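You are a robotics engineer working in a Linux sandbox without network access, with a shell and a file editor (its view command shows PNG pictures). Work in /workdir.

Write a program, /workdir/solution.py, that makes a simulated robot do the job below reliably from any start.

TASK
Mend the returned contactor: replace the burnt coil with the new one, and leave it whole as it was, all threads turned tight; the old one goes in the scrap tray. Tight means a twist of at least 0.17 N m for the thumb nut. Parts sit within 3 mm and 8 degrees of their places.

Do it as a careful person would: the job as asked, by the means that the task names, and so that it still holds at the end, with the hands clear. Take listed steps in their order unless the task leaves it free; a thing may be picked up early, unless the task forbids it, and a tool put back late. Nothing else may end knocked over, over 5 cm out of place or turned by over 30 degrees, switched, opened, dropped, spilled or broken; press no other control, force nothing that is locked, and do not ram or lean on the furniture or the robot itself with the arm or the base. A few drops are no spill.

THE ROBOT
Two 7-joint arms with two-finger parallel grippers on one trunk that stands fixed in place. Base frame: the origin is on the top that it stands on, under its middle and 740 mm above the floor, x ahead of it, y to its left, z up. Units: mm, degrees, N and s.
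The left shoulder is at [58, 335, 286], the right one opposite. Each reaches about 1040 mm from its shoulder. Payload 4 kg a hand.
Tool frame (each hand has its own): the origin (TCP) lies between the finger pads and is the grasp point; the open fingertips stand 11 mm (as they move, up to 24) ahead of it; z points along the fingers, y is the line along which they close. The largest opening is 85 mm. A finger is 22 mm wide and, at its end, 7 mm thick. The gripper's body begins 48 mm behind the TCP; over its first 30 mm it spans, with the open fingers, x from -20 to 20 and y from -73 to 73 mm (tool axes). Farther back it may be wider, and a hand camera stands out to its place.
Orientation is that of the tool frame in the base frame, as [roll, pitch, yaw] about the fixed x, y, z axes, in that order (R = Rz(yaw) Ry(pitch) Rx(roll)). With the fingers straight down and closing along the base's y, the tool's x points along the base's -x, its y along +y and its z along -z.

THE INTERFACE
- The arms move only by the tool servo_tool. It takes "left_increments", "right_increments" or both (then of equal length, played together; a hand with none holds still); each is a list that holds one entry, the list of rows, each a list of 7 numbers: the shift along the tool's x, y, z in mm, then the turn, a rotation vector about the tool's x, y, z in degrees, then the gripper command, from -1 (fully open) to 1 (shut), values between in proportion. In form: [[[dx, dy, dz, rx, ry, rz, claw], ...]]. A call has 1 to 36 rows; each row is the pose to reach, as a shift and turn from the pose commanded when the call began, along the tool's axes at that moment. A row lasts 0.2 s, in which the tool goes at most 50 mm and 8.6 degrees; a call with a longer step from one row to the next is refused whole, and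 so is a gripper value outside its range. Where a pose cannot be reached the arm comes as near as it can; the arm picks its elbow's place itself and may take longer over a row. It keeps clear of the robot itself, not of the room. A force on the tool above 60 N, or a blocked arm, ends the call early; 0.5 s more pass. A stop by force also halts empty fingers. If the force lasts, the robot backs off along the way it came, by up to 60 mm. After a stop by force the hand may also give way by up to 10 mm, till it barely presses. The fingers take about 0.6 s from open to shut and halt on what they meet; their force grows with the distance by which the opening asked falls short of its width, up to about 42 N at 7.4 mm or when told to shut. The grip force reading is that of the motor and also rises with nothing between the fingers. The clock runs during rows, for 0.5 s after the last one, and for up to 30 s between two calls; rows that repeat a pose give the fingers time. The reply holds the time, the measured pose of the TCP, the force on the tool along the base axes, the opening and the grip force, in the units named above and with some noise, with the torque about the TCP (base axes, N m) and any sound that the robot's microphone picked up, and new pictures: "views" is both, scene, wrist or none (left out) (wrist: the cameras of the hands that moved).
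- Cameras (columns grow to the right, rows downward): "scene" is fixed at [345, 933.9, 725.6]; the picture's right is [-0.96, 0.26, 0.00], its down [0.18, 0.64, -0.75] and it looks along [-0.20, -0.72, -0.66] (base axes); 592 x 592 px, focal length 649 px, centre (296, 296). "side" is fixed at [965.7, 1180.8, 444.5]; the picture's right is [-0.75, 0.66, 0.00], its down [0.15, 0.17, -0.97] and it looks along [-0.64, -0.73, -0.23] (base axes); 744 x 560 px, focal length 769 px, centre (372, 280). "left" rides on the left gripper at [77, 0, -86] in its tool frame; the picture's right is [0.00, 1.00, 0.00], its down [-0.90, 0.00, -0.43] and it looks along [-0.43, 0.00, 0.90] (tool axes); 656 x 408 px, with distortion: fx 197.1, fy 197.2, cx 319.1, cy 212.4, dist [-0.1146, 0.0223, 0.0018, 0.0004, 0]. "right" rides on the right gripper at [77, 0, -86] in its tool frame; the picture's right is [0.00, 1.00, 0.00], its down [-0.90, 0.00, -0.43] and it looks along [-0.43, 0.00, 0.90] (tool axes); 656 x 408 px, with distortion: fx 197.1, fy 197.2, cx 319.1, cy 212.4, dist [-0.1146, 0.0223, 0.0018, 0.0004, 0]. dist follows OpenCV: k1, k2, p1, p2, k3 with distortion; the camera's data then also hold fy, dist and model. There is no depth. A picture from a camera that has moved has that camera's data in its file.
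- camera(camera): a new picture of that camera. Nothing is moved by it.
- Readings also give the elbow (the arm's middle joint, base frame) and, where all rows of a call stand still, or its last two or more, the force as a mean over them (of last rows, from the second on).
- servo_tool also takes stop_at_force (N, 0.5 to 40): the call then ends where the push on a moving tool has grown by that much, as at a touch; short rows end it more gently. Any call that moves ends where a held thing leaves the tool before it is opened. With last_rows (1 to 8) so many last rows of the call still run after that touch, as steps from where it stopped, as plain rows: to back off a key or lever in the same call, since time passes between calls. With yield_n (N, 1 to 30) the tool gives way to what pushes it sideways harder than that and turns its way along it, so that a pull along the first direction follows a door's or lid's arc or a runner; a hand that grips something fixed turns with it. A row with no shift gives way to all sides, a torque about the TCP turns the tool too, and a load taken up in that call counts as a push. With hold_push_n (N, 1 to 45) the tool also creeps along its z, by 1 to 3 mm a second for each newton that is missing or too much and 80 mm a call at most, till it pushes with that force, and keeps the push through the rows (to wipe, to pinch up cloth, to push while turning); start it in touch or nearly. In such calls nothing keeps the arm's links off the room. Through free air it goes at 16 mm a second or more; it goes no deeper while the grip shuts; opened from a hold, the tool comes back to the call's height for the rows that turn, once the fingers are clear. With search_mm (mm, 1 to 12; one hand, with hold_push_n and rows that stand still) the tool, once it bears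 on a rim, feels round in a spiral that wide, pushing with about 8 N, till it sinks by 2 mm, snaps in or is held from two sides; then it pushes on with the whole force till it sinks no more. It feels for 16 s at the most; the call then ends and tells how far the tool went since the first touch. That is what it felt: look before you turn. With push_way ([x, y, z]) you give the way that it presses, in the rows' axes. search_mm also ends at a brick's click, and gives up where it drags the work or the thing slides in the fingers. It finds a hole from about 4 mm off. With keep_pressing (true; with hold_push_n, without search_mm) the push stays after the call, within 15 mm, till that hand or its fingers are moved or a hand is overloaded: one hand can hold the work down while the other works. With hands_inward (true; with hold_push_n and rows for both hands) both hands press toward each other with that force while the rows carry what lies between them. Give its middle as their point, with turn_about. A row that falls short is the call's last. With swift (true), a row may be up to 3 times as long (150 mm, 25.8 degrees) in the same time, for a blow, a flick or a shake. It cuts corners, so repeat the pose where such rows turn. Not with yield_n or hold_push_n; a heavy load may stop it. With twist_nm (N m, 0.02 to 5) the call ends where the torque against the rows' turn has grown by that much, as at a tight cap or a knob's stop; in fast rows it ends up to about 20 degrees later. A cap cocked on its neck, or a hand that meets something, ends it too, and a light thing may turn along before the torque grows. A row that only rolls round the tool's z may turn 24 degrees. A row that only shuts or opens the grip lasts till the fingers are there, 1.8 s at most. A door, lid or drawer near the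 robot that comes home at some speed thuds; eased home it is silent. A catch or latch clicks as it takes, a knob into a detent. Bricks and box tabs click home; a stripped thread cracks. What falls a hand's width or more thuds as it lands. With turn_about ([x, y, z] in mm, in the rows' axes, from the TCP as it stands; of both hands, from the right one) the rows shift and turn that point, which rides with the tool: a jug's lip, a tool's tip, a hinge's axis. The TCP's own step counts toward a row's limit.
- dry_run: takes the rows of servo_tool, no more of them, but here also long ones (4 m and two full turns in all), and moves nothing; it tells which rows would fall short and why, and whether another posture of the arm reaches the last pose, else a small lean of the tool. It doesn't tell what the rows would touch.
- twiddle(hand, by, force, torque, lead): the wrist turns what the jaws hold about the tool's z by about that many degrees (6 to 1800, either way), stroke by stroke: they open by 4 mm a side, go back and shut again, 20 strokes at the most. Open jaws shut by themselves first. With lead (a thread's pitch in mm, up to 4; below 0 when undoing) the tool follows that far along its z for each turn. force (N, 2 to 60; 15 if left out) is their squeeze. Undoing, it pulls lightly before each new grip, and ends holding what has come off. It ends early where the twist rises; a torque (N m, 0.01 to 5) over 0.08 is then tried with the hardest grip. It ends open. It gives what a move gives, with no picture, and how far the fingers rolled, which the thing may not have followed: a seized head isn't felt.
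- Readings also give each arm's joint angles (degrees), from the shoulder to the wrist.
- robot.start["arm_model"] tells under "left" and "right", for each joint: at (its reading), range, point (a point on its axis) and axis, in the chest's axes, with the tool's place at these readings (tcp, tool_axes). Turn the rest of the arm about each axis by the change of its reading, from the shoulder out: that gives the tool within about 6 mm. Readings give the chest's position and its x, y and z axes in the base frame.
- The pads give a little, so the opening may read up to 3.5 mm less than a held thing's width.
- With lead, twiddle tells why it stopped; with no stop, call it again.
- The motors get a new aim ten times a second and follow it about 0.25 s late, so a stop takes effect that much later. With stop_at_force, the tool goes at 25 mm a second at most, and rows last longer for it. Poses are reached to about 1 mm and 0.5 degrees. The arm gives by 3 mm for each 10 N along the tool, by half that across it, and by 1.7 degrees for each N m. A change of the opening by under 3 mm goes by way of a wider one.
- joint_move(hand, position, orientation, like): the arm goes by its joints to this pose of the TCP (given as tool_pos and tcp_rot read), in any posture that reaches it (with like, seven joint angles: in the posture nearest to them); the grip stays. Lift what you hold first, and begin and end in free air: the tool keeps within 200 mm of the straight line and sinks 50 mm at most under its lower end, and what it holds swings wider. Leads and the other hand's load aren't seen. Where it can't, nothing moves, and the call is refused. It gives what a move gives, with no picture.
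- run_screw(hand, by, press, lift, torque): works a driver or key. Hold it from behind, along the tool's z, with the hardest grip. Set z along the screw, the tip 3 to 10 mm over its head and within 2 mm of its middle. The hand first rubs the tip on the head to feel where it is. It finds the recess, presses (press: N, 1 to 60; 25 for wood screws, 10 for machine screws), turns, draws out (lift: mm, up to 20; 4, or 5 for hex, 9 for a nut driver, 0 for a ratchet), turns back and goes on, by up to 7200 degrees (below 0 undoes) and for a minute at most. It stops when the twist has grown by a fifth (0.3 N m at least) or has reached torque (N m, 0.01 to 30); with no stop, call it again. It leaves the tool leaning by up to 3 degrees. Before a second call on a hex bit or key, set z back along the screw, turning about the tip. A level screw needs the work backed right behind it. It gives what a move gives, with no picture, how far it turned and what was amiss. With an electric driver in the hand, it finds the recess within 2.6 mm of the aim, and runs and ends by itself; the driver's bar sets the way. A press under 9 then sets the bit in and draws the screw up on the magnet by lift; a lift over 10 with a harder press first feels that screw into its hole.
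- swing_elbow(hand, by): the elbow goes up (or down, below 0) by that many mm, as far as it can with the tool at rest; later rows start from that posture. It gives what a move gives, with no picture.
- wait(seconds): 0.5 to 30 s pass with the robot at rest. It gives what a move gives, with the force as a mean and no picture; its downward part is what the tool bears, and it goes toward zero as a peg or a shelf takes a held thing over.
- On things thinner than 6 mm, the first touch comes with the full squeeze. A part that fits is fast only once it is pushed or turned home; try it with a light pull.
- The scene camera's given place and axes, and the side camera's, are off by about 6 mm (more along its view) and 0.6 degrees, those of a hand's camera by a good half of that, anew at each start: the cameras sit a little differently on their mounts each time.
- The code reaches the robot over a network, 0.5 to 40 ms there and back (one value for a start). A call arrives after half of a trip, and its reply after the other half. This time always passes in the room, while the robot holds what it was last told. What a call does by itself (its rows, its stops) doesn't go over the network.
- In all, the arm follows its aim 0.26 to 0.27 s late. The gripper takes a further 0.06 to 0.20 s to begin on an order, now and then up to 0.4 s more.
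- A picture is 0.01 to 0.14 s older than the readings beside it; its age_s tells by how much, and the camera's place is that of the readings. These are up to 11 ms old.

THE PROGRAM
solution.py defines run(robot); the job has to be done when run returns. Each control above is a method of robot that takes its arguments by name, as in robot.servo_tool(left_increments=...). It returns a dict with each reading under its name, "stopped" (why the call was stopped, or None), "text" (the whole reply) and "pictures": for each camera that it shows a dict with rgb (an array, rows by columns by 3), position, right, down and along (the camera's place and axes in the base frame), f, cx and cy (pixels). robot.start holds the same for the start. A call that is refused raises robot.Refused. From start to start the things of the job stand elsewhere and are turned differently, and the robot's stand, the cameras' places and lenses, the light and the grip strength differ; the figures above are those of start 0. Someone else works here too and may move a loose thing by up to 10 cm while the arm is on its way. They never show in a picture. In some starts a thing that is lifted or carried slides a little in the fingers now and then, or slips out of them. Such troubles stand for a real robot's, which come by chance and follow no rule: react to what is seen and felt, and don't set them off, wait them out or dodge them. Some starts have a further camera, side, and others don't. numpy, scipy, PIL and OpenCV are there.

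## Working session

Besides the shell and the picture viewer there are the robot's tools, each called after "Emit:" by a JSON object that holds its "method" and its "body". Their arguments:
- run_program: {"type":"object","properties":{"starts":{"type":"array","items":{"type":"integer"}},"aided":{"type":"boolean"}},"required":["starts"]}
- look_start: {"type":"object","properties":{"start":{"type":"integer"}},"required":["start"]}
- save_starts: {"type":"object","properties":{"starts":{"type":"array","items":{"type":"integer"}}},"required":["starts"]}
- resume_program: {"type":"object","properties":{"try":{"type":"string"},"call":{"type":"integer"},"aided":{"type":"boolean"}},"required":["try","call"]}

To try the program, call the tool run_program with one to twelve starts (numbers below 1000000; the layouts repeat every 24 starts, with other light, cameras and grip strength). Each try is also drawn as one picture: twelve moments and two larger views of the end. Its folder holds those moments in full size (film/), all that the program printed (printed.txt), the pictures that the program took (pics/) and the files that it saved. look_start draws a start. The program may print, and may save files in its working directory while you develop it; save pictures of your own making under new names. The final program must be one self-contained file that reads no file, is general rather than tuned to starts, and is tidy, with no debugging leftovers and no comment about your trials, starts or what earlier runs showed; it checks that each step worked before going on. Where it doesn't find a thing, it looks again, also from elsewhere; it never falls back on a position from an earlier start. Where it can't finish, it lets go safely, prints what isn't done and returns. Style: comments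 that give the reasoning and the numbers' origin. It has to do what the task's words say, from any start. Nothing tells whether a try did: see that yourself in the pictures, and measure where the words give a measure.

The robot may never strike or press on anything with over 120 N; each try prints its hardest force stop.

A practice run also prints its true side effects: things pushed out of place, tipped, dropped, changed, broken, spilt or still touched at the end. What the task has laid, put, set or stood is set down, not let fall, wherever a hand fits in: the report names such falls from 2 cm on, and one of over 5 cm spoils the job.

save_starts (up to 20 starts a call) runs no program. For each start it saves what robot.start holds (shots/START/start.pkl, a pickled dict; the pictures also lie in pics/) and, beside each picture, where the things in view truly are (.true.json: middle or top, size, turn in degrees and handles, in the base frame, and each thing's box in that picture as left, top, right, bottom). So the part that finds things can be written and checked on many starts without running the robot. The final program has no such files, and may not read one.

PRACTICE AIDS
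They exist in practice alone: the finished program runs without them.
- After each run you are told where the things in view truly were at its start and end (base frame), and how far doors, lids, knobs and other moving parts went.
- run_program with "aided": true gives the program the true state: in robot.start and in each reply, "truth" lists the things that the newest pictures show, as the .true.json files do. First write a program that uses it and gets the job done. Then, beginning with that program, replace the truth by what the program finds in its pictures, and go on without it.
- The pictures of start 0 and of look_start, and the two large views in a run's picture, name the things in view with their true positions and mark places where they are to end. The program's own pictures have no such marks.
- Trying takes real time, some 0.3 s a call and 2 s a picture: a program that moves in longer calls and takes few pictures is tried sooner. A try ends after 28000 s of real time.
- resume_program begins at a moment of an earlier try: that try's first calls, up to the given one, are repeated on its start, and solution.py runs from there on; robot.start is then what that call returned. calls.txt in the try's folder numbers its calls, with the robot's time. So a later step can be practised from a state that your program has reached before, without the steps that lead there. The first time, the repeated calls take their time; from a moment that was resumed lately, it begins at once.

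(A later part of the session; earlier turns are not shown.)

```bash
cd /workdir && cat src/e_cell.py
```

```text
# ---------------------------------------------------------------------------
# The work cell: where everything is, and how it is found.
# ---------------------------------------------------------------------------

SEEN = 0.5    # the least quality (see Cell.quality) at which a thing counts as recognised


def resting_attitudes(shape):
    """One rotation for each face of the hull that the shape can lie on, upright first."""
    hull, attitudes = ConvexHull(shape.hull), [np.eye(3)]
    for corners, plane in zip(shape.hull[hull.simplices], hull.equations):
        sides = np.roll(corners, 1, axis=0) - corners
        inside = np.cross(unit(sides), shape.centre - corners) @ plane[:3]
        if min(-inside.min(), inside.max()) < 1 and all(angle_between(-R[2], plane[:3]) > 12 for R in attitudes):
            attitudes.append(swing(plane[:3], -Z))
    return attitudes


class Item(Thing):
    """A thing that can be searched for. symmetry is the turn about z that leaves it looking the same."""

    def __init__(self, name, shape, telltales, symmetry=360):
        super().__init__(name, shape)
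        self.telltales, self.symmetry, self.sure = telltales, symmetry, False
        self.faces = self.attitudes = [np.eye(3)]
        self.enough = 0.8 if shape is NUT else SEEN    # any brass patch looks a little like a nut

    def settled(self, R):
        """The rotation in which it comes to rest when let go in R."""
        face = max(self.faces, key=lambda face: face[2] @ R[2])
        return swing(R @ face[2], Z) @ R

    def headings(self, attitudes, step=15):
        """The attitudes turned every way about the vertical, without those that look alike."""
        return [rot(yaw * Z) @ R for R in attitudes
                for yaw in range(0, self.symmetry if abs(R[2, 2]) > 0.99 else 360, step)]


class Part(Item):
    """A part of the contactor.

    seat: its place in the housing. entry: how far above the seat it meets the first tight spot.
    grip: the TCP in its frame when it is held for fitting, across y.
    pinches: (axis, point) for the lines across which the fingers can hold it."""

    def __init__(self, name, shape, telltales, symmetry, seat, entry, grip, pinches):
        super().__init__(name, shape, telltales, symmetry)
        self.seat, self.entry, self.grip, self.pinches = frame(seat), entry, grip, pinches
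        self.fitted = self.seat    # its pose in the housing, or None while it is out
        self.faces = resting_attitudes(shape)
        self.attitudes = self.distinct(self.faces)

    def alike(self, R, other):
        """Whether two attitudes differ only by a turn that the part's symmetry hides."""
        return any(angle_between(rot(turn * Z) @ R[2], other[2]) < 16 for turn in range(0, 360, self.symmetry))

    def fallen(self, pose):
        """Where it comes to rest when let go with its lowest corner on the ground."""
        corners, R = apply(pose, self.shape.hull), pose[:3, :3]
        return turned(pose, rotvec(self.settled(R) @ R.T), corners[corners[:, 2].argmin()])

    def standard(self, R):
        """Of the rotations that its symmetry hides, always the same one."""
        turns = [R @ rot(turn * Z) for turn in range(0, 360, self.symmetry)]
        return max(turns, key=lambda R: 10 * R[2, 0] + 3 * R[2, 1] + R[0, 0] + 0.3 * R[1, 0])

    def distinct(self, attitudes):
        kept = []
        for R in attitudes:
            if not any(self.alike(R, other) for other in kept):
                kept.append(R)
        return kept


def make_coil(name, shape, telltales):
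    return Part(name, shape, telltales, 360, (0, 0, 25), 20, (0, -1.5, 33),
                [(Y, (0, -1.5, 21)), (X, (0, 0, 15.5)), (Z, (0, 0, 15.5))])


def make_nut(side):
    return Part('thumb nut', NUT, {'brass': 1}, 30, (34 * side, 0, 102), 12, (0, 0, 27.5), [(Y, (0, 0, 11.5)), (Z, (0, 0, 8.5))])


class Cell:
    def __init__(self, robot):
        self.robot, self.reply = robot, dict(robot.start)
        self.arms = [Arm(self, 'left'), Arm(self, 'right')]
        self.worker = None    # the arm that works on the contactor
        self.jig, self.housing = Thing('jig', JIG), Thing('housing', HOUSING)
        self.tray = Item('scrap tray', TRAY, {'red': 1}, 180)
        self.board = Item('board', BOARD, {'blue': 1}, 180)
        self.leaflet, self.easel = Thing('leaflet', LEAFLET), Thing('easel', LEAFLET_STAND)
        self.burnt_coil = make_coil('burnt coil', BURNT_COIL, {'brown': 1})
        self.new_coil = make_coil('new coil', NEW_COIL, {'copper': 1, 'yellow': 0.3})
        self.new_coil.fitted = None
        self.armature = Part('armature', ARMATURE, {'red': 1, 'steel': 0.3}, 180, (0, 0, 49), 14, (0, 0, 40),
                             [(Y, (0, 0, 29.5)), (X, (0, 0, 16)), (Z, (0, 0, 21.1))])
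        self.head = Part('head', HEAD, {'red': 2, 'brass': 2, 'black': 0.3}, 180, (0, 0, 56), 20, (0, 0, 36),
                         [(Y, (0, 0, 23)), (Z, (0, 0, 23))])
        self.nuts = [make_nut(1), make_nut(-1)]
        self.parts = [*self.nuts, self.head, self.armature, self.burnt_coil, self.new_coil]
        self.overview = []    # the pictures of the first look round

    def call(self, control, **arguments):
        reply = getattr(self.robot, control)(**arguments)
        self.reply.update(reply)
        return reply

    def things_but(self, *skipped):
        """The things whose place is known, without those in a hand."""
        skipped += tuple(arm.held for arm in self.arms)
        things = (self.jig, self.housing, self.tray, self.board, self.leaflet, self.easel, *self.parts)
        return [thing for thing in things if thing.pose is not None and thing not in skipped]

    def fixtures(self):
        return [*STAND, *(arm.column for arm in self.arms)]

    def bounds(self):
        return [Thing('bounds', BOUNDS, self.jig.pose)] * (self.jig.pose is not None)

    def contactor(self):
        return [self.jig, self.housing, *(part for part in self.parts if part.fitted is not None)]

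    def assembly(self, *base):
        """The housing with the parts now in it, as one rigid thing."""
        shape = Shape(HOUSING.solids, *base, *(part.shape.at(part.fitted[:3, 3]) for part in self.contactor()[2:]))
        item = Item('contactor', shape, {'yellow': 1, 'brass': 1})
        item.pose = self.housing.pose
        return item

    def place_housing(self, pose):
        self.housing.pose = pose
        for part in self.contactor()[2:]:
            part.pose = pose @ part.fitted

    def room_view(self, picture):
        robot = [thing for arm in self.arms for thing in (*arm.links(), arm.fingers())]
        return View(picture, Camera(), robot + self.fixtures())

    # -- keeping the arms apart -----------------------------------------------

    def make_way(self, arm, goal):
        """Sends the other arm off if it stands where this one is going."""
        other = arm.other
        tools = np.array(arm.leg(arm.polar(arm.aim), arm.polar(goal), 60, 45))
        tools = np.vstack([tools, shifted(tools, 100 * Z)])
        on_way = arm.spheres(tools, 85), arm.link_spheres(tools)
        ends = [shifted(end, rise * Z) for end in (arm.aim, goal) for rise in (-100, -50, 0, 50)]
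        at_ends = arm.spheres(np.array(ends), 85)

        def room(links):
            """At the ends, which may be right beside the other shoulder, and between them."""
            return gaps(*at_ends, links).min(), min(gaps(*spheres, links[2:]).min() for spheres in on_way)

        def cost(links, turn):
            there, between = room(links)
            return 5 * max(0, 35 - there) + max(0, 90 - between) + 0.2 * abs(turn) + 3 * max(0, 20 - at_work(links))

        def at_work(links):
            """The worker will be back at the contactor before long."""
            if arm is not self.worker:
                return 20
            outward = down(bearing(self.housing.centre - arm.shoulder))
            over = np.array([frame(self.housing.centre + rise * Z, outward) for rise in (30, 70, 110)])
            return gaps(*arm.spheres(over, 85), links).min()

        there, between = room([*other.links(), other.fingers()])
        if there > 30 and between > 30:
            return
        now, things = other.polar(other.aim)[0], self.things_but()
        costs = np.array([cost(links, other.polar(rest)[0] - now) for rest, links in other.rests])
        rests = np.array([rest for rest, _ in other.rests])
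        costs[other.clearance(rests, 85, things) < 40] = np.inf
        costs[(rests[:, 0, 3] < 0) & (np.abs(rests[:, 1, 3]) < 250)] += 100    # behind the stand it gets shut in
        staying = cost(other.links(), 0) - 8 if between > 30 else np.inf
        for best in np.argsort(costs)[:4]:
            if costs[best] < staying and other.try_travel(rests[best], right_of_way=False):
                return other.raise_elbow()

    def untangle(self):
        """For when the arms keep blocking each other. The second may free the first."""
        for arm in self.arms * 2:
            arm.barred.clear()
            arm.unwind()

    # -- looking ----------------------------------------------------------------

    def viewpoints(self, arm, point, height, count):
        """Tool poses from which the arm's camera sees the point from differing sides, and their cost."""
        outward = unit((point - arm.shoulder) * (1, 1, 0))
        options = list(itertools.product(range(0, 360, 30), (0, -70, 70, -140, 140, -250), (0, 45, 100)))
        tools = np.array([frame(point + shift * outward + (height + rise) * Z, down(heading))
                          for heading, shift, rise in options])
        eyes = tools[:, :3, 3] + tools[:, :3, :3] @ arm.lens
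        sight = np.einsum('nij,ni->nj', tools[:, :3, :3], unit(point - eyes))
        # The camera looks 25 degrees inward; from 35 on, the fingers come into its picture.
        inward, aside = np.degrees(np.arctan2(-sight[:, 0], sight[:, 2])), np.abs(sight[:, 1])
        good = (inward > -8) & (inward < 33) & (aside < 0.65) & (arm.posture(tools)[3] > 0)
        good[good] = arm.clearance(tools[good], 85, self.things_but()) > 16
        lines = point + np.linspace(0.05, 1, 12)[:, None] * (eyes - point)[:, None]
        good &= gaps(lines, 0, self.fixtures()) > 8
        # Close to its own column the upper arm tends to flip over.
        cost = (norm(eyes - point) / 6 + angle_between(tools[:, :3, 0], arm.aim[:3, 0]) / 30 + arm.crowding(tools) / 2
                + np.maximum(0, 240 - norm((tools[:, :3, 3] - arm.shoulder)[:, :2])) / 6)
        chosen = []
        while good.any() and len(chosen) < count:
            apart = np.min([angle_between(eyes - point, eyes[i] - point) for i in chosen] or [0], axis=0)
            chosen.append(np.argmin(np.where(good, cost - np.minimum(apart, 40), np.inf)))
            good &= norm(eyes - eyes[chosen[-1]]) > 50
        return tools[chosen], cost[chosen].sum() + 100 * (count - len(chosen))

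    def look_at(self, point, height, count, arms=None):
        """Pictures of a point from several sides, by the arm that sees it best."""
        arms = arms or [arm for arm in self.arms if arm.held] or self.arms
        offers = [(*self.viewpoints(arm, point, height, count), arm) for arm in arms]
        tools, _, arm = min(offers, key=lambda offer: offer[1] + 60 * (offer[2] is not self.worker))
        if not arm.held and arm.opening < 85:
            arm.set_fingers(85)
        tools = sorted(tools, key=lambda tool: arm.polar(tool)[5], reverse=bool(arm.polar(arm.aim)[5] > 0))
        views = []
        for tool in tools:
            if arm.try_travel(tool):
                views.append(arm.look())
        return views

    def quality(self, thing, views, others=None):
        edges, colours = agreement(thing, views, self.things_but(thing) if others is None else others)
        return edges + 0.5 * colours

    def bare(self, points):
        """Which of the points showed as bare bench in the first look round."""
        bare = np.zeros(points.shape[:-1], bool)
        for view in self.overview:
            uv, inside = view.project(points[~bare])
            light, red, yellow = np.moveaxis(colour_of(sample(view.tone, uv)), -1, 0)
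            hidden = view.trace([], points[~bare])[1] >= 0
            bare[~bare] = inside & ~hidden & (np.abs(light) < 0.4) & (np.hypot(red, yellow) < 0.05)
        return bare

    def supports(self, item, centre, radius):
        """The heights of the surfaces near a point."""
        heights = [0]
        for thing, height in ((self.tray, 4), (self.board, 8), (self.jig, 10)):
            if thing is not item and thing.pose is not None:
                if thing.shape.distance(apply(inv(thing.pose), centre * (1, 1, 0))) < radius:
                    heights.append(height)
        return heights

    def seats(self, part):
        """The poses of a part in the housing: home, and caught a little above."""
        return [self.housing.pose @ part.seat @ frame(rise * Z) for rise in (0, 6, 12)]

    def overlap(self, thing, others):
        """A penalty for sticking in other things, beyond the fifth that the filled-in hollows of the models explain."""
        points = apply(thing.pose, load_spheres(thing.shape)[:, :3])
        inside = gaps(points[:, None], 0, [other for other in others if other is not self.easel]) < 0
        return 2 * max(0, inside.mean() - 0.2)

    def recognise(self, item, views, centre, radius, others):
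        """The best pose of the item near centre, and its quality."""
        trial, shape = Thing(item.name, item.shape), item.shape
        loose = isinstance(item, Part)
        supports = self.supports(item, centre, radius) if loose else [0]

        def refined(pose, spread=FREE if loose else LEVEL):
            trial.pose = pose
            fit(trial, views, others, spread)
            return self.quality(trial, views, others) - (self.overlap(trial, others) if loose else 0), trial.pose

        def best_of(attitudes, heights, count):
            poses, _ = propose(shape, attitudes, views, others, centre, radius, heights, count)
            return max(map(refined, poses), key=lambda result: result[0])

        results = [best_of(item.headings(item.attitudes), supports, 6 if loose else 2)]
        # Where it was last seen, and its seat, are the likeliest places.
        for guess in [item.pose] * (item.pose is not None) + (self.seats(item) if loose else []):
            if norm((apply(guess, shape.centre) - centre)[:2]) < radius:
                score, pose = refined(guess)
                results.append((score + 0.03, pose))
        if loose and max(score for score, _ in results) < item.enough + 0.2:
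            # It may lean on something, or lie askew in the housing.
            tilts = item.distinct([swing(unit(d), Z) for d in itertools.product((-1, -0.4, 0, 0.4, 1), repeat=3)
                                   if max(map(abs, d)) == 1])
            inside = HOUSING.distance(apply(inv(self.housing.pose), centre * (1, 1, 0) + 15 * Z)) < 25
            results.append(best_of(item.headings(tilts, 24), range(0, 110 if inside else 25, 5), 8))
        score, pose = max(results, key=lambda result: result[0])
        if item is self.new_coil:
            # Only the colours of its terminals and label tell it from the same coil turned over.
            turns = [refined(pose @ turned(np.eye(4), 180 * axis, 15.5 * Z))[1] for axis in (0 * X, X, Y, Z)]
            pose = max(turns, key=lambda turn: np.dot(agreement(Thing('', shape, turn), views, others), (0.3, 1)))

        # A part that seems to lie nearly flat on a known surface most likely does so exactly.
        R = item.settled(pose[:3, :3])
        flat = turned(pose, rotvec(R @ pose[:3, :3].T), apply(pose, shape.centre))
        above = min(apply(flat, shape.hull)[:, 2].min() - np.array(supports), key=abs)
        if loose and angle_between(R[2], pose[2, :3]) < 9 and abs(above) < 4:
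            flat_score, flat = refined(shifted(flat, -above * Z), LEVEL)
            if flat_score > score - 0.06:
                pose = flat
        return pose, score

    def examine(self, item, point, others):
        """Has a close look at a place, and takes the item's pose from it if it is there."""
        top = max(item.shape.radius, 40)
        views = self.look_at(point, top + 35, 3 if isinstance(item, Part) else 2)
        if not views:
            return False
        pose, score = self.recognise(item, views, point, 35, others)
        if score > item.enough:
            # Of the poses that look alike, the one nearest to the last known is the likeliest.
            last = pose if item.pose is None else item.pose
            item.pose = max((pose @ frame(R=rot(turn * Z)) for turn in range(0, 360, item.symmetry)),
                            key=lambda pose: np.trace(pose[:3, :3].T @ last[:3, :3]))
            item.sure = True
        return score > item.enough

    def candidates(self, item, views, others, centre, radius):
        """Poses in which wide pictures seem to show the item, the likeliest first, with scores."""
        shape, found = item.shape, []
        height = 90 if item.name == 'contactor' and self.head.fitted is not None else 15
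        places = seeds(item.telltales, min(shape.radius, 45 if height > 15 else 90), height, views, others, centre, radius)
        for seed in [place for place in places if self.jig.pose is None or self.on_bench(place)][:8]:
            poses, score = propose(shape, item.headings(item.attitudes, 20), views, others, seed,
                                   max(25, 0.6 * shape.radius), [0], 1)
            found.append((score, poses[0]))
        return sorted(found, key=lambda candidate: -candidate[0])

    def search(self, item, others=None):
        """Finds an item: where it was last seen, then in widening circles round that place."""
        others = self.things_but(item) if others is None else others
        origin = (self.housing if item.pose is None else item).centre * (1, 1, 0)
        rings = [(0, 0)] + [(d, turn) for d in (240, 450) for turn in (180, 0, 270, 60, 120, 225, 315)]
        examined = []
        for distance, turn in rings:
            place = origin + self.jig.pose[:3, :3] @ rot(turn * Z) @ (distance * X)
            views = self.look_at(place, 220, 2) if self.on_bench(place) else []
            if distance == 0:
                views.append(self.room_view(self.robot.camera(camera='scene')['pictures']['scene']))
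            if not views:
                continue
            found = self.candidates(item, views, others, place, 400)
            points = [apply(pose, item.shape.centre) for score, pose in found[:3] if score > 0.25 * max(found[0][0], 1)]
            if isinstance(item, Part) and distance == 0 and norm(origin - self.housing.centre * (1, 1, 0)) < 200:
                points.insert(min(1, len(points)), self.housing.centre + 10 * Z)    # it may have fallen back in
            for point in points:
                # A place gets a second chance, as other sides may be open to view by then.
                if sum(norm(point - other) < 25 for other in examined) < 2:
                    examined.append(point)
                    if self.examine(item, point, others):
                        return
        raise Stuck(f'the {item.name} is nowhere to be seen')

    def on_bench(self, point):
        """Whether a point is worth a look: the jig stands near the bench's front edge, inside the bounds."""
        local = apply(inv(self.jig.pose), point)
        return local[1] > -330 and -750 < local[0] < 900 and local[1] < 480

    def on_jig(self, part, margin=0):
        return JIG.distance(apply(inv(self.jig.pose), part.centre * (1, 1, 0) + 5 * Z)) < margin

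    def locate(self, part):
        """Makes sure of a part's pose, and of whether it sits in the housing."""
        part.fitted, others = None, self.things_but(part)
        place = part.centre if self.on_jig(part) else part.centre * (1, 1, 0) + 10 * Z
        if not self.examine(part, place, others):
            self.search(part)
        local = inv(self.housing.pose) @ part.pose
        off = local[:3, 3] - part.seat[:3, 3]
        if norm(off[:2]) < 3 and -3 < off[2] < 9 and tilt_of(local) < 6:
            part.fitted = local

    def neighbours(self, part):
        """The part, and the loose ones that lie within reach of the fingers that take it."""
        return [part] + [other for other in self.parts if other is not part and other.fitted is None
                         and other.pose is not None and norm(other.centre - part.centre) < 130]

    def confirm(self, item, views):
        """Corrects the pose of a thing that should be about where it was. Returns how far it was off."""
        before, others = item.pose, self.things_but(item)
        fit(item, views, others, LEVEL)
        moved = norm(apply(before, item.shape.centre) - item.centre)
        if self.quality(item, views, others) < SEEN or moved > 8:
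            item.pose, item.sure = before, False
            raise Mishap(f'the {item.name} is not where it was')
        return moved

    def track_contactor(self, views):
        """The jig is loose on the bench and the housing has play in it, so both are measured anew."""
        others = self.things_but(*self.contactor())
        whole = self.assembly(JIG.solids)
        fit(whole, views, others, LEVEL, (8, 5, 3))
        if self.quality(whole, views, others) < 0.8 * SEEN:
            whole.pose = self.housing.pose
            self.search(whole, others)
            self.jig.pose = whole.pose
            self.place_housing(whole.pose)
            raise Mishap('the contactor has been moved')
        self.jig.pose = whole.pose
        self.place_housing(whole.pose)
        top = self.assembly()
        fit(top, views, [self.jig, *others], (1, 1, 0.01, 0.01, 0.01, 1), (3, 2, 2))
        self.place_housing(top.pose)
        fit(self.jig, views, self.things_but(self.jig), LEVEL, (2, 2))

    # -- the first look round -----------------------------------------------------

    def survey(self):
        """Finds the contactor and what stands round it, and calibrates the hand cameras."""
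        views = self.overview
        views += [self.room_view(picture) for name, picture in self.robot.start['pictures'].items()
                  if name in ('scene', 'side')]
        whole = self.assembly(JIG.solids)
        # 370 mm is above everything on the bench. The second round looks from other bearings.
        for turn in (0, -40, 40):
            for arm in self.arms:
                start = arm.polar(arm.aim)
                for roll in np.array([110, 0, -110]) * np.copysign(1, start[5]):
                    tool = arm.from_polar([start[0] + turn * (1 + (turn > 0)), 370, 370, 0, 0, roll])
                    if arm.try_travel(tool, right_of_way=False):
                        views.append(arm.look())
                        # The pads are in every picture, and tell where the camera sits on the hand.
                        bare = copy.copy(views[-1])
                        bare.near = []
                        fit(Thing('pads', PADS, arm.pose), [bare], [], FIXED, (10, 6, 3, 2), calibrate=0.05)
            found = self.candidates(whole, views, [], np.array([250.0, 100, 0]), 700)
            if found and found[0][0] > 2:
                break
        else:
            raise Stuck('the contactor is nowhere to be seen')
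        whole.pose = found[0][1]
        fit(whole, views, [], LEVEL)
        self.jig.pose = whole.pose
        self.place_housing(whole.pose)

        above = np.array([self.housing.pose @ frame((x, 0, z), down(0)) for x in (-34, 34) for z in (58, 200)])
        self.worker = max(self.arms, key=lambda arm: -np.abs(norm(above[:, :2, 3] - arm.shoulder[:2]) - 480).max())
        self.find_surroundings()
        views += self.look_at(self.housing.centre, 270, 3, [self.worker])
        self.find_surroundings()

        close = self.look_at(self.housing.centre + 30 * Z, 75, 4, [self.worker])
        whole, others = self.assembly(JIG.solids), self.things_but(*self.contactor())
        fit(whole, close, others, LEVEL, (8, 5, 3))
        self.place_housing(whole.pose)
        self.jig.pose = whole.pose
        for _ in range(2):
            self.track_contactor(close)
            top = self.assembly()
            fit(top, close, [self.jig, *others], LEVEL, (3, 2), calibrate=0.5)
            self.place_housing(top.pose)
            fit(self.jig, close, self.things_but(self.jig), LEVEL, (3, 2), calibrate=0.5)
        views += close
        for part in self.contactor()[2:]:
            part.sure = True

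    def find_surroundings(self):
        """The leaflet, the tray, the board and the new coil, as far as the wide pictures show them."""
        views, middle = self.overview, self.housing.centre
        others, options = self.things_but(self.leaflet, self.easel), []
        for seed in seeds({'brass': 1}, 60, 58, views, others, middle, 520)[:5]:
            attitudes = [rot(yaw * Z) @ LEAFLET_LEAN for yaw in range(0, 360, 15)]
            # The panel's lower edge is 24 mm up the sheet.
            poses, _ = propose(LEAFLET_PANEL, attitudes, views, others, seed, 70, [24 * LEAFLET_LEAN[2, 1]], 1)
            trial = Thing('leaflet', LEAFLET, poses[0])
            fit(trial, views, others, LEVEL, (6, 4, 2))
            options.append((self.quality(trial, views, others), trial.pose))
        score, pose = max(options, key=lambda option: option[0], default=(0, None))
        if score > 0.6 * SEEN:
            self.leaflet.pose, self.easel.pose = pose, pose @ frame(R=LEAFLET_LEAN.T)
        for item in (self.tray, self.board, self.new_coil):
            others = self.things_but(item)
            found = self.candidates(item, views, others, middle, 620)
            item.pose = found[0][1] if found and found[0][0] > 1 else None
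            if item.pose is not None and item is not self.new_coil:
                turns = []
                for turn in (0, 90):    # the board is nearly square
                    item.pose = turned(found[0][1], turn * Z, apply(found[0][1], item.shape.centre))
                    fit(item, views, others, LEVEL)
                    turns.append((self.quality(item, views, others), item.pose))
                item.pose = max(turns, key=lambda option: option[0])[1]
```

```bash
cd /workdir && sed -n 1,340p src/f_job.py
```

```text
# ---------------------------------------------------------------------------
# Planning one pick and place.
# ---------------------------------------------------------------------------

# grasp: the tool's pose in the part's frame. goal: where the part goes. last: whether that ends its journey.
Grasp = namedtuple('Grasp', 'arm pose width opening cost')
Step = namedtuple('Step', 'grasp goal last')
Nudge = namedtuple('Nudge', 'arm tool shift on_top')
NUDGE = 45       # takes a part out of a corner
LIFT = 55        # a carried part clears small unknown things
MOVE = 200       # the cost of one more move; other costs are scaled to about a millimetre of risk each
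SLIDE = 30       # so far a part can slide before it leaves the pads
LEANS = (0, -15, 15, -30, 30, -38, 38, -45, 45, -51, 51)


def width_across(shape, axis):
    return np.ptp(shape.hull @ axis)


def resting(part, R, place=(0, 0, 0)):
    """The pose with this rotation in which the part stands on that place."""
    hull = (part.shape.hull - part.shape.centre) @ R.T
    return frame(place - R @ part.shape.centre - hull[:, 2].min() * Z, R)


def fitting_holds(part):
    """The grasps from above in which a part goes into and out of the housing, as in holds()."""
    # A slight lean, which still clears the studs, keeps the camera off a column beside the work.
    return [[(frame(part.grip, down(heading) @ rot(lean * Y)), width_across(part.shape, Y), 4.0 * lean)]
            for heading in range(0, 360, min(part.symmetry, 180)) for lean in (0, 7)]


@functools.lru_cache
def holds(part, up):
    """Lists of (grasp, width, cost) for a part with that side up. Each list is one way of
    holding the hand, with ever less of the part between the pads."""
    shape, pinches, up = part.shape, part.pinches, unit(up)
    groups = fitting_holds(part) if angle_between(up, Z) < 25 else []
    if shape is NUT:    # any diameter will do that is level
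        axes = [unit(np.cross(up, Z))] if abs(up[2]) < 0.97 else [rot(turn * Z) @ X for turn in range(0, 180, 30)]
        pinches = [(axis, pinches[0][1]) for axis in axes] + pinches[1:]
    for (axis, point), side, lean in itertools.product(pinches, (1, -1), LEANS):
        if abs(up @ axis) > 0.7:
            continue
        width, y = width_across(shape, axis), side * axis
        z = rot(lean * y) @ unit(np.cross(y, np.cross(y, up)))
        x = np.cross(y, z)
        # The pads are 37 mm long; near the bench only their lower corner can reach the part.
        surface = 100 - shape.cast(point - 100 * z, z[None])[0][0] if shape is HEAD else 0
        tips = [point + min(overlap, 30 - surface) * z + aside * x * np.sign(up @ x)
                for overlap, aside in ((11, 0), (6, 0), (3, 4), (2, 7))]
        groups.append([(frame(tip - fingertip(width) * z, np.column_stack([x, y, z])), width, 30 + 0.3 * abs(lean) + 12 * rank)
                       for rank, tip in enumerate(tips)])
    return groups


def releases(part, grasp):
    """The attitudes in which a part in this grasp can be let go on the bench, and their costs.

    Let go short of lying flat, it tips the rest of the way itself, which spares the hand some lean."""
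    axis, corners, ups = grasp.pose[:3, 1], part.shape.hull - part.shape.balance, []
    for face in sorted(part.faces, key=lambda face: abs(face[2] @ axis)):
        up = unit(face[2] - (face[2] @ axis) * axis)
        if abs(face[2] @ axis) > 0.3 or any(angle_between(up, other) < 20 for other in ups):
            continue
        ups.append(up)
        # It falls back to this face for as long as tilting it raises its centre of mass.
        tilts = {way: [rot(way * tilt * axis) @ up for tilt in range(0, 44, 4)] for way in (1, -1)}
        limits = {way: 4 * np.argmin(np.r_[np.diff((corners @ np.transpose(tilted)).min(0)) < 0, False])
                  for way, tilted in tilts.items()}
        way = max(tilts, key=lambda way: -tilts[way][1] @ grasp.pose[:3, 2])
        for tilt in (0, 12, 24):
            if tilt <= max(0, limits[way] - 10):
                yield swing(tilts[way][tilt // 4], Z), 3 * tilt + 3 * max(0, 24 - min(limits.values()))


class Planner:
    def __init__(self, cell):
        self.cell = cell
        self.bad_spots, self.nudged = [], []

    def spots(self, part):
        """Free places on the bench, and their costs: near the contactor, but with room round them."""
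        cell = self.cell
        local = np.array(list(itertools.product(range(-680, 681, 20), range(-160, 381, 20), [0])), float)
        places, reach = apply(cell.jig.pose, local) * (1, 1, 0), norm(part.shape.size[:2]) / 2
        things = cell.things_but(part) + cell.fixtures()
        low, high = (gaps(places[:, None] + height * Z, reach, things) for height in (5, 100))
        free = low > 22
        for spot in self.bad_spots:
            free &= norm(places[:, :2] - spot[:2]) > reach + 30
        # Unknown things and the bench's edge show as something other than bare bench.
        rings = places[:, None, None] + np.array([[rot(turn * Z) @ X * r for turn in range(0, 360, 20)]
                                                  for r in (reach / 2, reach + 15, 90, 130)])
        bare = cell.bare(rings)
        free &= bare[:, :2].mean((1, 2)) > 0.85
        cost = (0.5 * norm(local) + (1 - bare.mean(2)) @ (400, 400, 150, 100)
                + 2 * np.maximum(0, 55 - low) + 1.5 * np.maximum(0, 110 - high))
        # The contactor faces the bench's edge, over which nothing must roll.
        cost += np.maximum(0, reach - 120 - local[:, 1])
        # The arms are cramped near their columns, and have to squeeze past the stand to get behind it.
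        cost += 3 * np.maximum(0, 180 - np.min([norm(places[:, :2] - arm.shoulder[:2]) for arm in cell.arms], axis=0))
        cost += 2 * np.maximum(0, -places[:, 0] - 30)
        picked = []
        for i in np.flatnonzero(free)[np.argsort(cost[free])]:
            if not picked or norm(places[picked] - places[i]).min() > (35 if len(picked) < 30 else 70):
                picked.append(i)
        return places[picked], cost[picked]

    def stops(self, part, grasp, spots, ahead):
        """Poses on the bench for a part in this grasp, and their costs. ahead() rates the attitude it settles in."""
        places, costs = spots
        options = [(R, cost + ahead(part.settled(R))) for R, cost in releases(part, grasp)
                   if angle_between(R @ grasp.pose[:3, 2], -Z) < MAX_TILT]
        options = [(resting(part, self.cell.jig.pose[:3, :3] @ rot(yaw * Z) @ R), cost)
                   for R, cost in options if np.isfinite(cost) for yaw in range(0, 360, 30)]
        poses = np.tile(np.reshape([pose for pose, _ in options], (-1, 1, 4, 4)), (1, len(places), 1, 1))
        poses[..., :3, 3] += places
        return poses.reshape(-1, 4, 4), np.add.outer([cost for _, cost in options], costs).ravel()

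    def goals(self, part, grasp, where, spots):
        """The poses that would end the journey of a part in this grasp, and their costs."""
        cell = self.cell
        if where == 'aside':    # upright if it can be
            return self.stops(part, grasp, spots, lambda R: 0 if R[2, 2] > 0.99 else MOVE)
        if where == 'seat':
            fits = (grasp.arm is cell.worker and grasp.pose[2, 2] < -0.98 and norm(grasp.pose[:3, 3] - part.grip) < 7
                    and (abs(grasp.pose[1, 1]) > 0.9 or part.shape is NUT))
            turns = range(0, 360 * fits, part.symmetry)
            poses = [cell.housing.pose @ part.seat @ frame(R=rot(turn * Z)) for turn in turns]
            return np.reshape(poses, (-1, 4, 4)), np.array(turns) * (part.shape is not NUT)    # best as it was
        # In the tray any side may be up.
        local = np.array(list(itertools.product((0, -16, 16, -32, 32), (0, -18, 18), [4])), float)
        return self.stops(part, grasp, (apply(cell.tray.pose, local), norm(local)), lambda R: 0)

    def obstacles(self, part, in_housing):
        """The fingers are known to fit round a part that is in its place."""
        return self.cell.things_but(part, *(self.cell.contactor() if in_housing else []))

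    def grasps(self, part, pose, tried):
        """The ways to take the part where it lies, without those in tried, to which they are added."""
        cell, up = self.cell, tuple(pose[2, :3].round(3))
        fitted = part.fitted is not None and pose is part.pose
        groups = fitting_holds(part) if fitted else holds(part, up)
        group, grips, widths, costs = map(np.array, zip(*[(k, *option) for k, g in enumerate(groups) for option in g]))
        things, tools, found = self.obstacles(part, fitted), pose @ grips, {}
        for arm in [cell.worker] if fitted else cell.arms:
            room = np.min([arm.posture(t)[3] for t in (tools, backed(tools, APPROACH), shifted(tools, 50 * Z))], axis=0)
            new, crowding = np.array([(arm, up, k) not in tried for k in group]), arm.crowding(tools)
            for width in set(widths[new & (room > 0)]):
                some = np.flatnonzero(new & (room > 0) & (widths == width))
                some = some[arm.lowest(tools[some], width) > 0.8]
                some = some[arm.clearance(tools[some], width, things) > 0.8] if len(some) else some
                for play in (22, 14, 8, 5):
                    if not len(some):
                        break
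                    opening = min(85, width + play)
                    gap = arm.run_out(tools[some], opening, things)
                    free = (gap.min(0) > 1.5) & (gap[-1] > 6)
                    for i, least in zip(some[free], gap.min(0)[free]):
                        cost = (costs[i] + 2 * (22 - play) + 3 * max(0, 12 - least) + 3 * max(0, 12 - room[i])
                                + 2 * crowding[i] + 40 * (arm is not cell.worker))
                        found.setdefault((arm, up, group[i]), []).append(Grasp(arm, grips[i], width, opening, cost))
                    some = some[~free]
        tried.update(found)
        return [min(options, key=lambda grasp: grasp.cost) for options in found.values()]

    def steps(self, part, pose, grasp, goals, costs, in_housing=False):
        """Those of the goals that the arm can take the part to from its pose, with their costs, the cheapest first."""
        if not len(goals):
            return
        arm, things, tools = grasp.arm, self.obstacles(part, in_housing), goals @ grasp.pose
        # Leaning fingers may meet the surface just before the part does; it then drops the rest.
        floor = (goals[:, 2, :3] @ part.shape.hull.T).min(1) + goals[:, 2, 3]
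        drop = np.maximum(0, floor - arm.lowest(tools, grasp.width))
        tools[:, 2, 3] += drop
        ways = [shifted(tools, 100 * Z)] if in_housing else [shifted(tools, LIFT * Z), backed(tools, APPROACH)]
        _, _, roll, room = arm.posture(tools)
        room = np.min([room, *(arm.posture(way)[3] for way in ways)], axis=0)
        total = (costs + grasp.cost + 3 * np.maximum(0, 12 - room) + 8 * drop + 3 * arm.crowding(tools)
                 + np.abs(roll - arm.posture((pose @ grasp.pose)[None])[2]) / 8 + angle_between(tools[:, :3, 2], -Z) / 2)
        if in_housing and part.shape is NUT:    # from the side, the stud shows under the nut
            total += 30 * np.abs(tools[:, :3, 0] @ self.cell.housing.pose[:3, 0])
        order = np.argsort(total)
        order = order[(room[order] > 0) & (drop[order] < 3.5)]
        for start in range(0, len(order), 24):
            some = order[start:start + 24]
            gap = arm.run_out(tools[some], grasp.opening, things)
            for i in some[(gap[0] > 2.5) & (gap[1:].min(0) > 7)]:
                yield total[i], tools[i] @ inv(grasp.pose)

    def plan(self, part, where, held=None):
        """The first of the fewest moves that bring the part there, or None (a best-first search)."""
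        spots, queue, tried, visited, counter = self.spots(part), [], set(), set(), itertools.count()

        def ahead(R):
            """The moves that are left at least, overrated so that the search heads for the goal."""
            return 3 * MOVE * (1 + (where == 'seat') * np.ceil((angle_between(R[2], Z) - 1) / 110))

        def offer(steps, grasp, last, spent, first):
            for cost, goal in itertools.islice(steps, 1):
                heapq.heappush(queue, (spent + cost, next(counter), Step(grasp, goal, last), steps, spent, first))

        def expand(pose, grasps, spent, first):
            for grasp in grasps:
                goals = self.goals(part, grasp, where, spots)
                offer(self.steps(part, pose, grasp, *goals, where == 'seat'), grasp, True, spent, first)
            if not any(entry[2].last for entry in queue):
                for grasp in grasps:
                    offer(self.steps(part, pose, grasp, *self.stops(part, grasp, spots, ahead)), grasp, False, spent, first)

        expand(part.pose, [held] if held else self.grasps(part, part.pose, set()), 0, None)
        while queue and len(visited) < 2500 and next(counter) < 60000:
            _, _, step, steps, spent, first = heapq.heappop(queue)
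            if step.last:
                return first or step
            offer(steps, step.grasp, False, spent, first)
            place = apply(part.fallen(step.goal), part.shape.centre) * (1, 1, 0)
            rest = resting(part, part.standard(part.settled(step.goal[:3, :3])), place)
            key = (*np.rint(place / 10), *np.rint(4 * rest[:3, :3].ravel()))
            if key not in visited:
                visited.add(key)
                expand(rest, self.grasps(part, rest, tried), spent + MOVE, first or step)
        return None

    def ways_out(self, part):
        """The directions in which a part could be slid toward free bench, with their costs, the cheapest first."""
        things, load = self.cell.things_but(part) + self.cell.fixtures(), load_spheres(part.shape)
        ways = np.array([rot(turn * Z) @ X for turn in range(0, 360, 15)])
        body = apply(part.pose, load[:, :3]) + 2 * Z
        swept = np.array([gaps(body + share * NUDGE * ways[:, None], load[:, 3], things) for share in (0, 0.2, 0.5, 1)])
        places, costs = self.spots(part)
        costs = (norm(part.centre + NUDGE * ways[:, None] - places) + 0.15 * costs).min(1, initial=1000)
        costs += 8 * np.maximum(0, np.minimum(swept[0], 0) - swept[1:]).sum(0)
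        return [(costs[i], ways[i]) for i in np.argsort(costs)]

    def nudge(self, part):
        """How the shut fingertips can move a part that no grasp fits, or None.

        They push it from behind if there is room for them, and else drag it by its top."""
        cell, things, corners = self.cell, self.cell.things_but(part), apply(part.pose, part.shape.hull)
        leans = [0 * X] + [lean * rot(side * Z) @ X for lean in (18, 34, 48) for side in range(0, 360, 30)]
        hands = np.array([frame(R=rot(lean) @ down(heading)) for lean in leans for heading in range(0, 360, 30)])
        points, radii = cell.worker.spheres(hands, 0)
        lowest = (points[..., 2] - radii).argmin(1)
        hands[:, :3, 3] = radii[lowest, None] * Z - points[np.arange(len(hands)), lowest]    # their tips at the origin
        eye = part.centre + 100 * Z
        top = eye - min(100, part.shape.cast(apply(inv(part.pose), eye), -part.pose[2:3, :3])[0][0]) * Z
        options = []
        for (cost, way), arm, on_top in itertools.product(self.ways_out(part)[:9], cell.arms, (False, True)):
            behind = 0 if on_top else ((part.centre - corners) @ way).max() + 15
            tools, shift = shifted(hands, top if on_top else part.centre - behind * way - 3 * Z), (NUDGE + 10 * (not on_top)) * way
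            cost += 30 * on_top + 40 * (arm is not cell.worker)
            cost += 60 * sum(norm(place - part.centre) < 12 and way @ earlier > 0.8 and on_top == mode
                             for place, earlier, mode in self.nudged)
            if options and cost > min(option[0] for option in options):
                continue
            path = np.array([tools, backed(tools, APPROACH), shifted(tools, shift / 2), shifted(tools, shift)])
            gap = np.minimum(12, np.min([arm.posture(poses)[3] for poses in path], axis=0))
            for poses, obstacles in zip(path, [things + [part] * (not on_top)] * 2 + [things] * 2):
                if (gap > 1.5).any():
                    gap[gap > 1.5] = np.minimum(gap[gap > 1.5], arm.clearance(poses[gap > 1.5], 0, obstacles))
            for tool, least in zip(path[0, gap > 1.5], gap[gap > 1.5]):
                risk = 3 * (12 - least) + 0.3 * angle_between(tool[:3, 2], -Z) + 2 * arm.crowding(tool[None])[0]
                options.append((cost + risk, Nudge(arm, tool, shift, on_top)))
        if not options:
            return None
        nudge = min(options, key=lambda option: option[0])[1]
        self.nudged.append((part.centre, unit(nudge.shift), nudge.on_top))
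        return nudge


# ---------------------------------------------------------------------------
# The job.
# ---------------------------------------------------------------------------

THREAD = 6.2     # turns between a tight nut and a free one; the pitch is 1 mm
TIGHT = 0.25     # N m: three times the reading's noise above the 0.17 asked
FIRM = 5         # a nut is turned on for so many small steps at that twist, as the twist eases when left alone


class Job:
    def __init__(self, robot):
        self.cell = Cell(robot)
        self.planner = Planner(self.cell)
        self.grasp = None

    def persist(self, action, *arguments, tries=4):
        """Repeats an action till it ends without a mishap."""
        for arm in self.cell.arms:
            arm.barred.clear()
        blocked = 0
        for _ in range(tries):
            try:
                return action(*arguments)
            except Mishap as mishap:
                trouble = mishap
            print(f'Trying again: {trouble}.')
            self.withdraw()
            blocked += isinstance(trouble, NoWay)
            if blocked == 2:
                blocked = -1
                with contextlib.suppress(Mishap):
                    self.cell.untangle()
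        raise Stuck(str(trouble))

    def withdraw(self):
        """Lets things come to rest, and takes empty hands straight back out of wherever they are."""
        self.cell.call('wait', seconds=1.5)
        for arm in self.cell.arms:
            with contextlib.suppress(Mishap):
                arm.aim = arm.pose
                if not arm.held and arm.opening < arm.reading('grip_width') - 1:
                    arm.set_fingers(arm.reading('grip_width') + 12)
                for _ in range(0 if arm.held else 4):
                    tools = np.array([arm.aim, backed(arm.aim, 30)])
                    now, then = arm.clearance(tools, arm.opening, self.cell.things_but())
                    if now > 25 or then < min(now, 8) - 3 or arm.aim[2, 3] > 200:
                        break
                    arm.slide(tools[1], 10)

    # -- picking and placing ------------------------------------------------------

    def measure(self, part, arm):
        """Checks from the hand that a part is still where it was. Returns how far it was off."""
        view, before = arm.look(), part.centre
        if part.fitted is None:
            return self.cell.confirm(part, [view])
        self.cell.track_contactor([view])
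        self.cell.confirm(part, [view])
        return norm(part.centre - before)

    def close_in(self, part, grasp):
        """Brings the open fingers round a part, looking before and after in case it has been moved."""
        arm = grasp.arm
        if abs(arm.opening - grasp.opening) > 1:
            arm.set_fingers(grasp.opening)
        above = max(APPROACH, 145 - part.pose[2, 3] - part.grip[2] if part.fitted is not None else 0)
```

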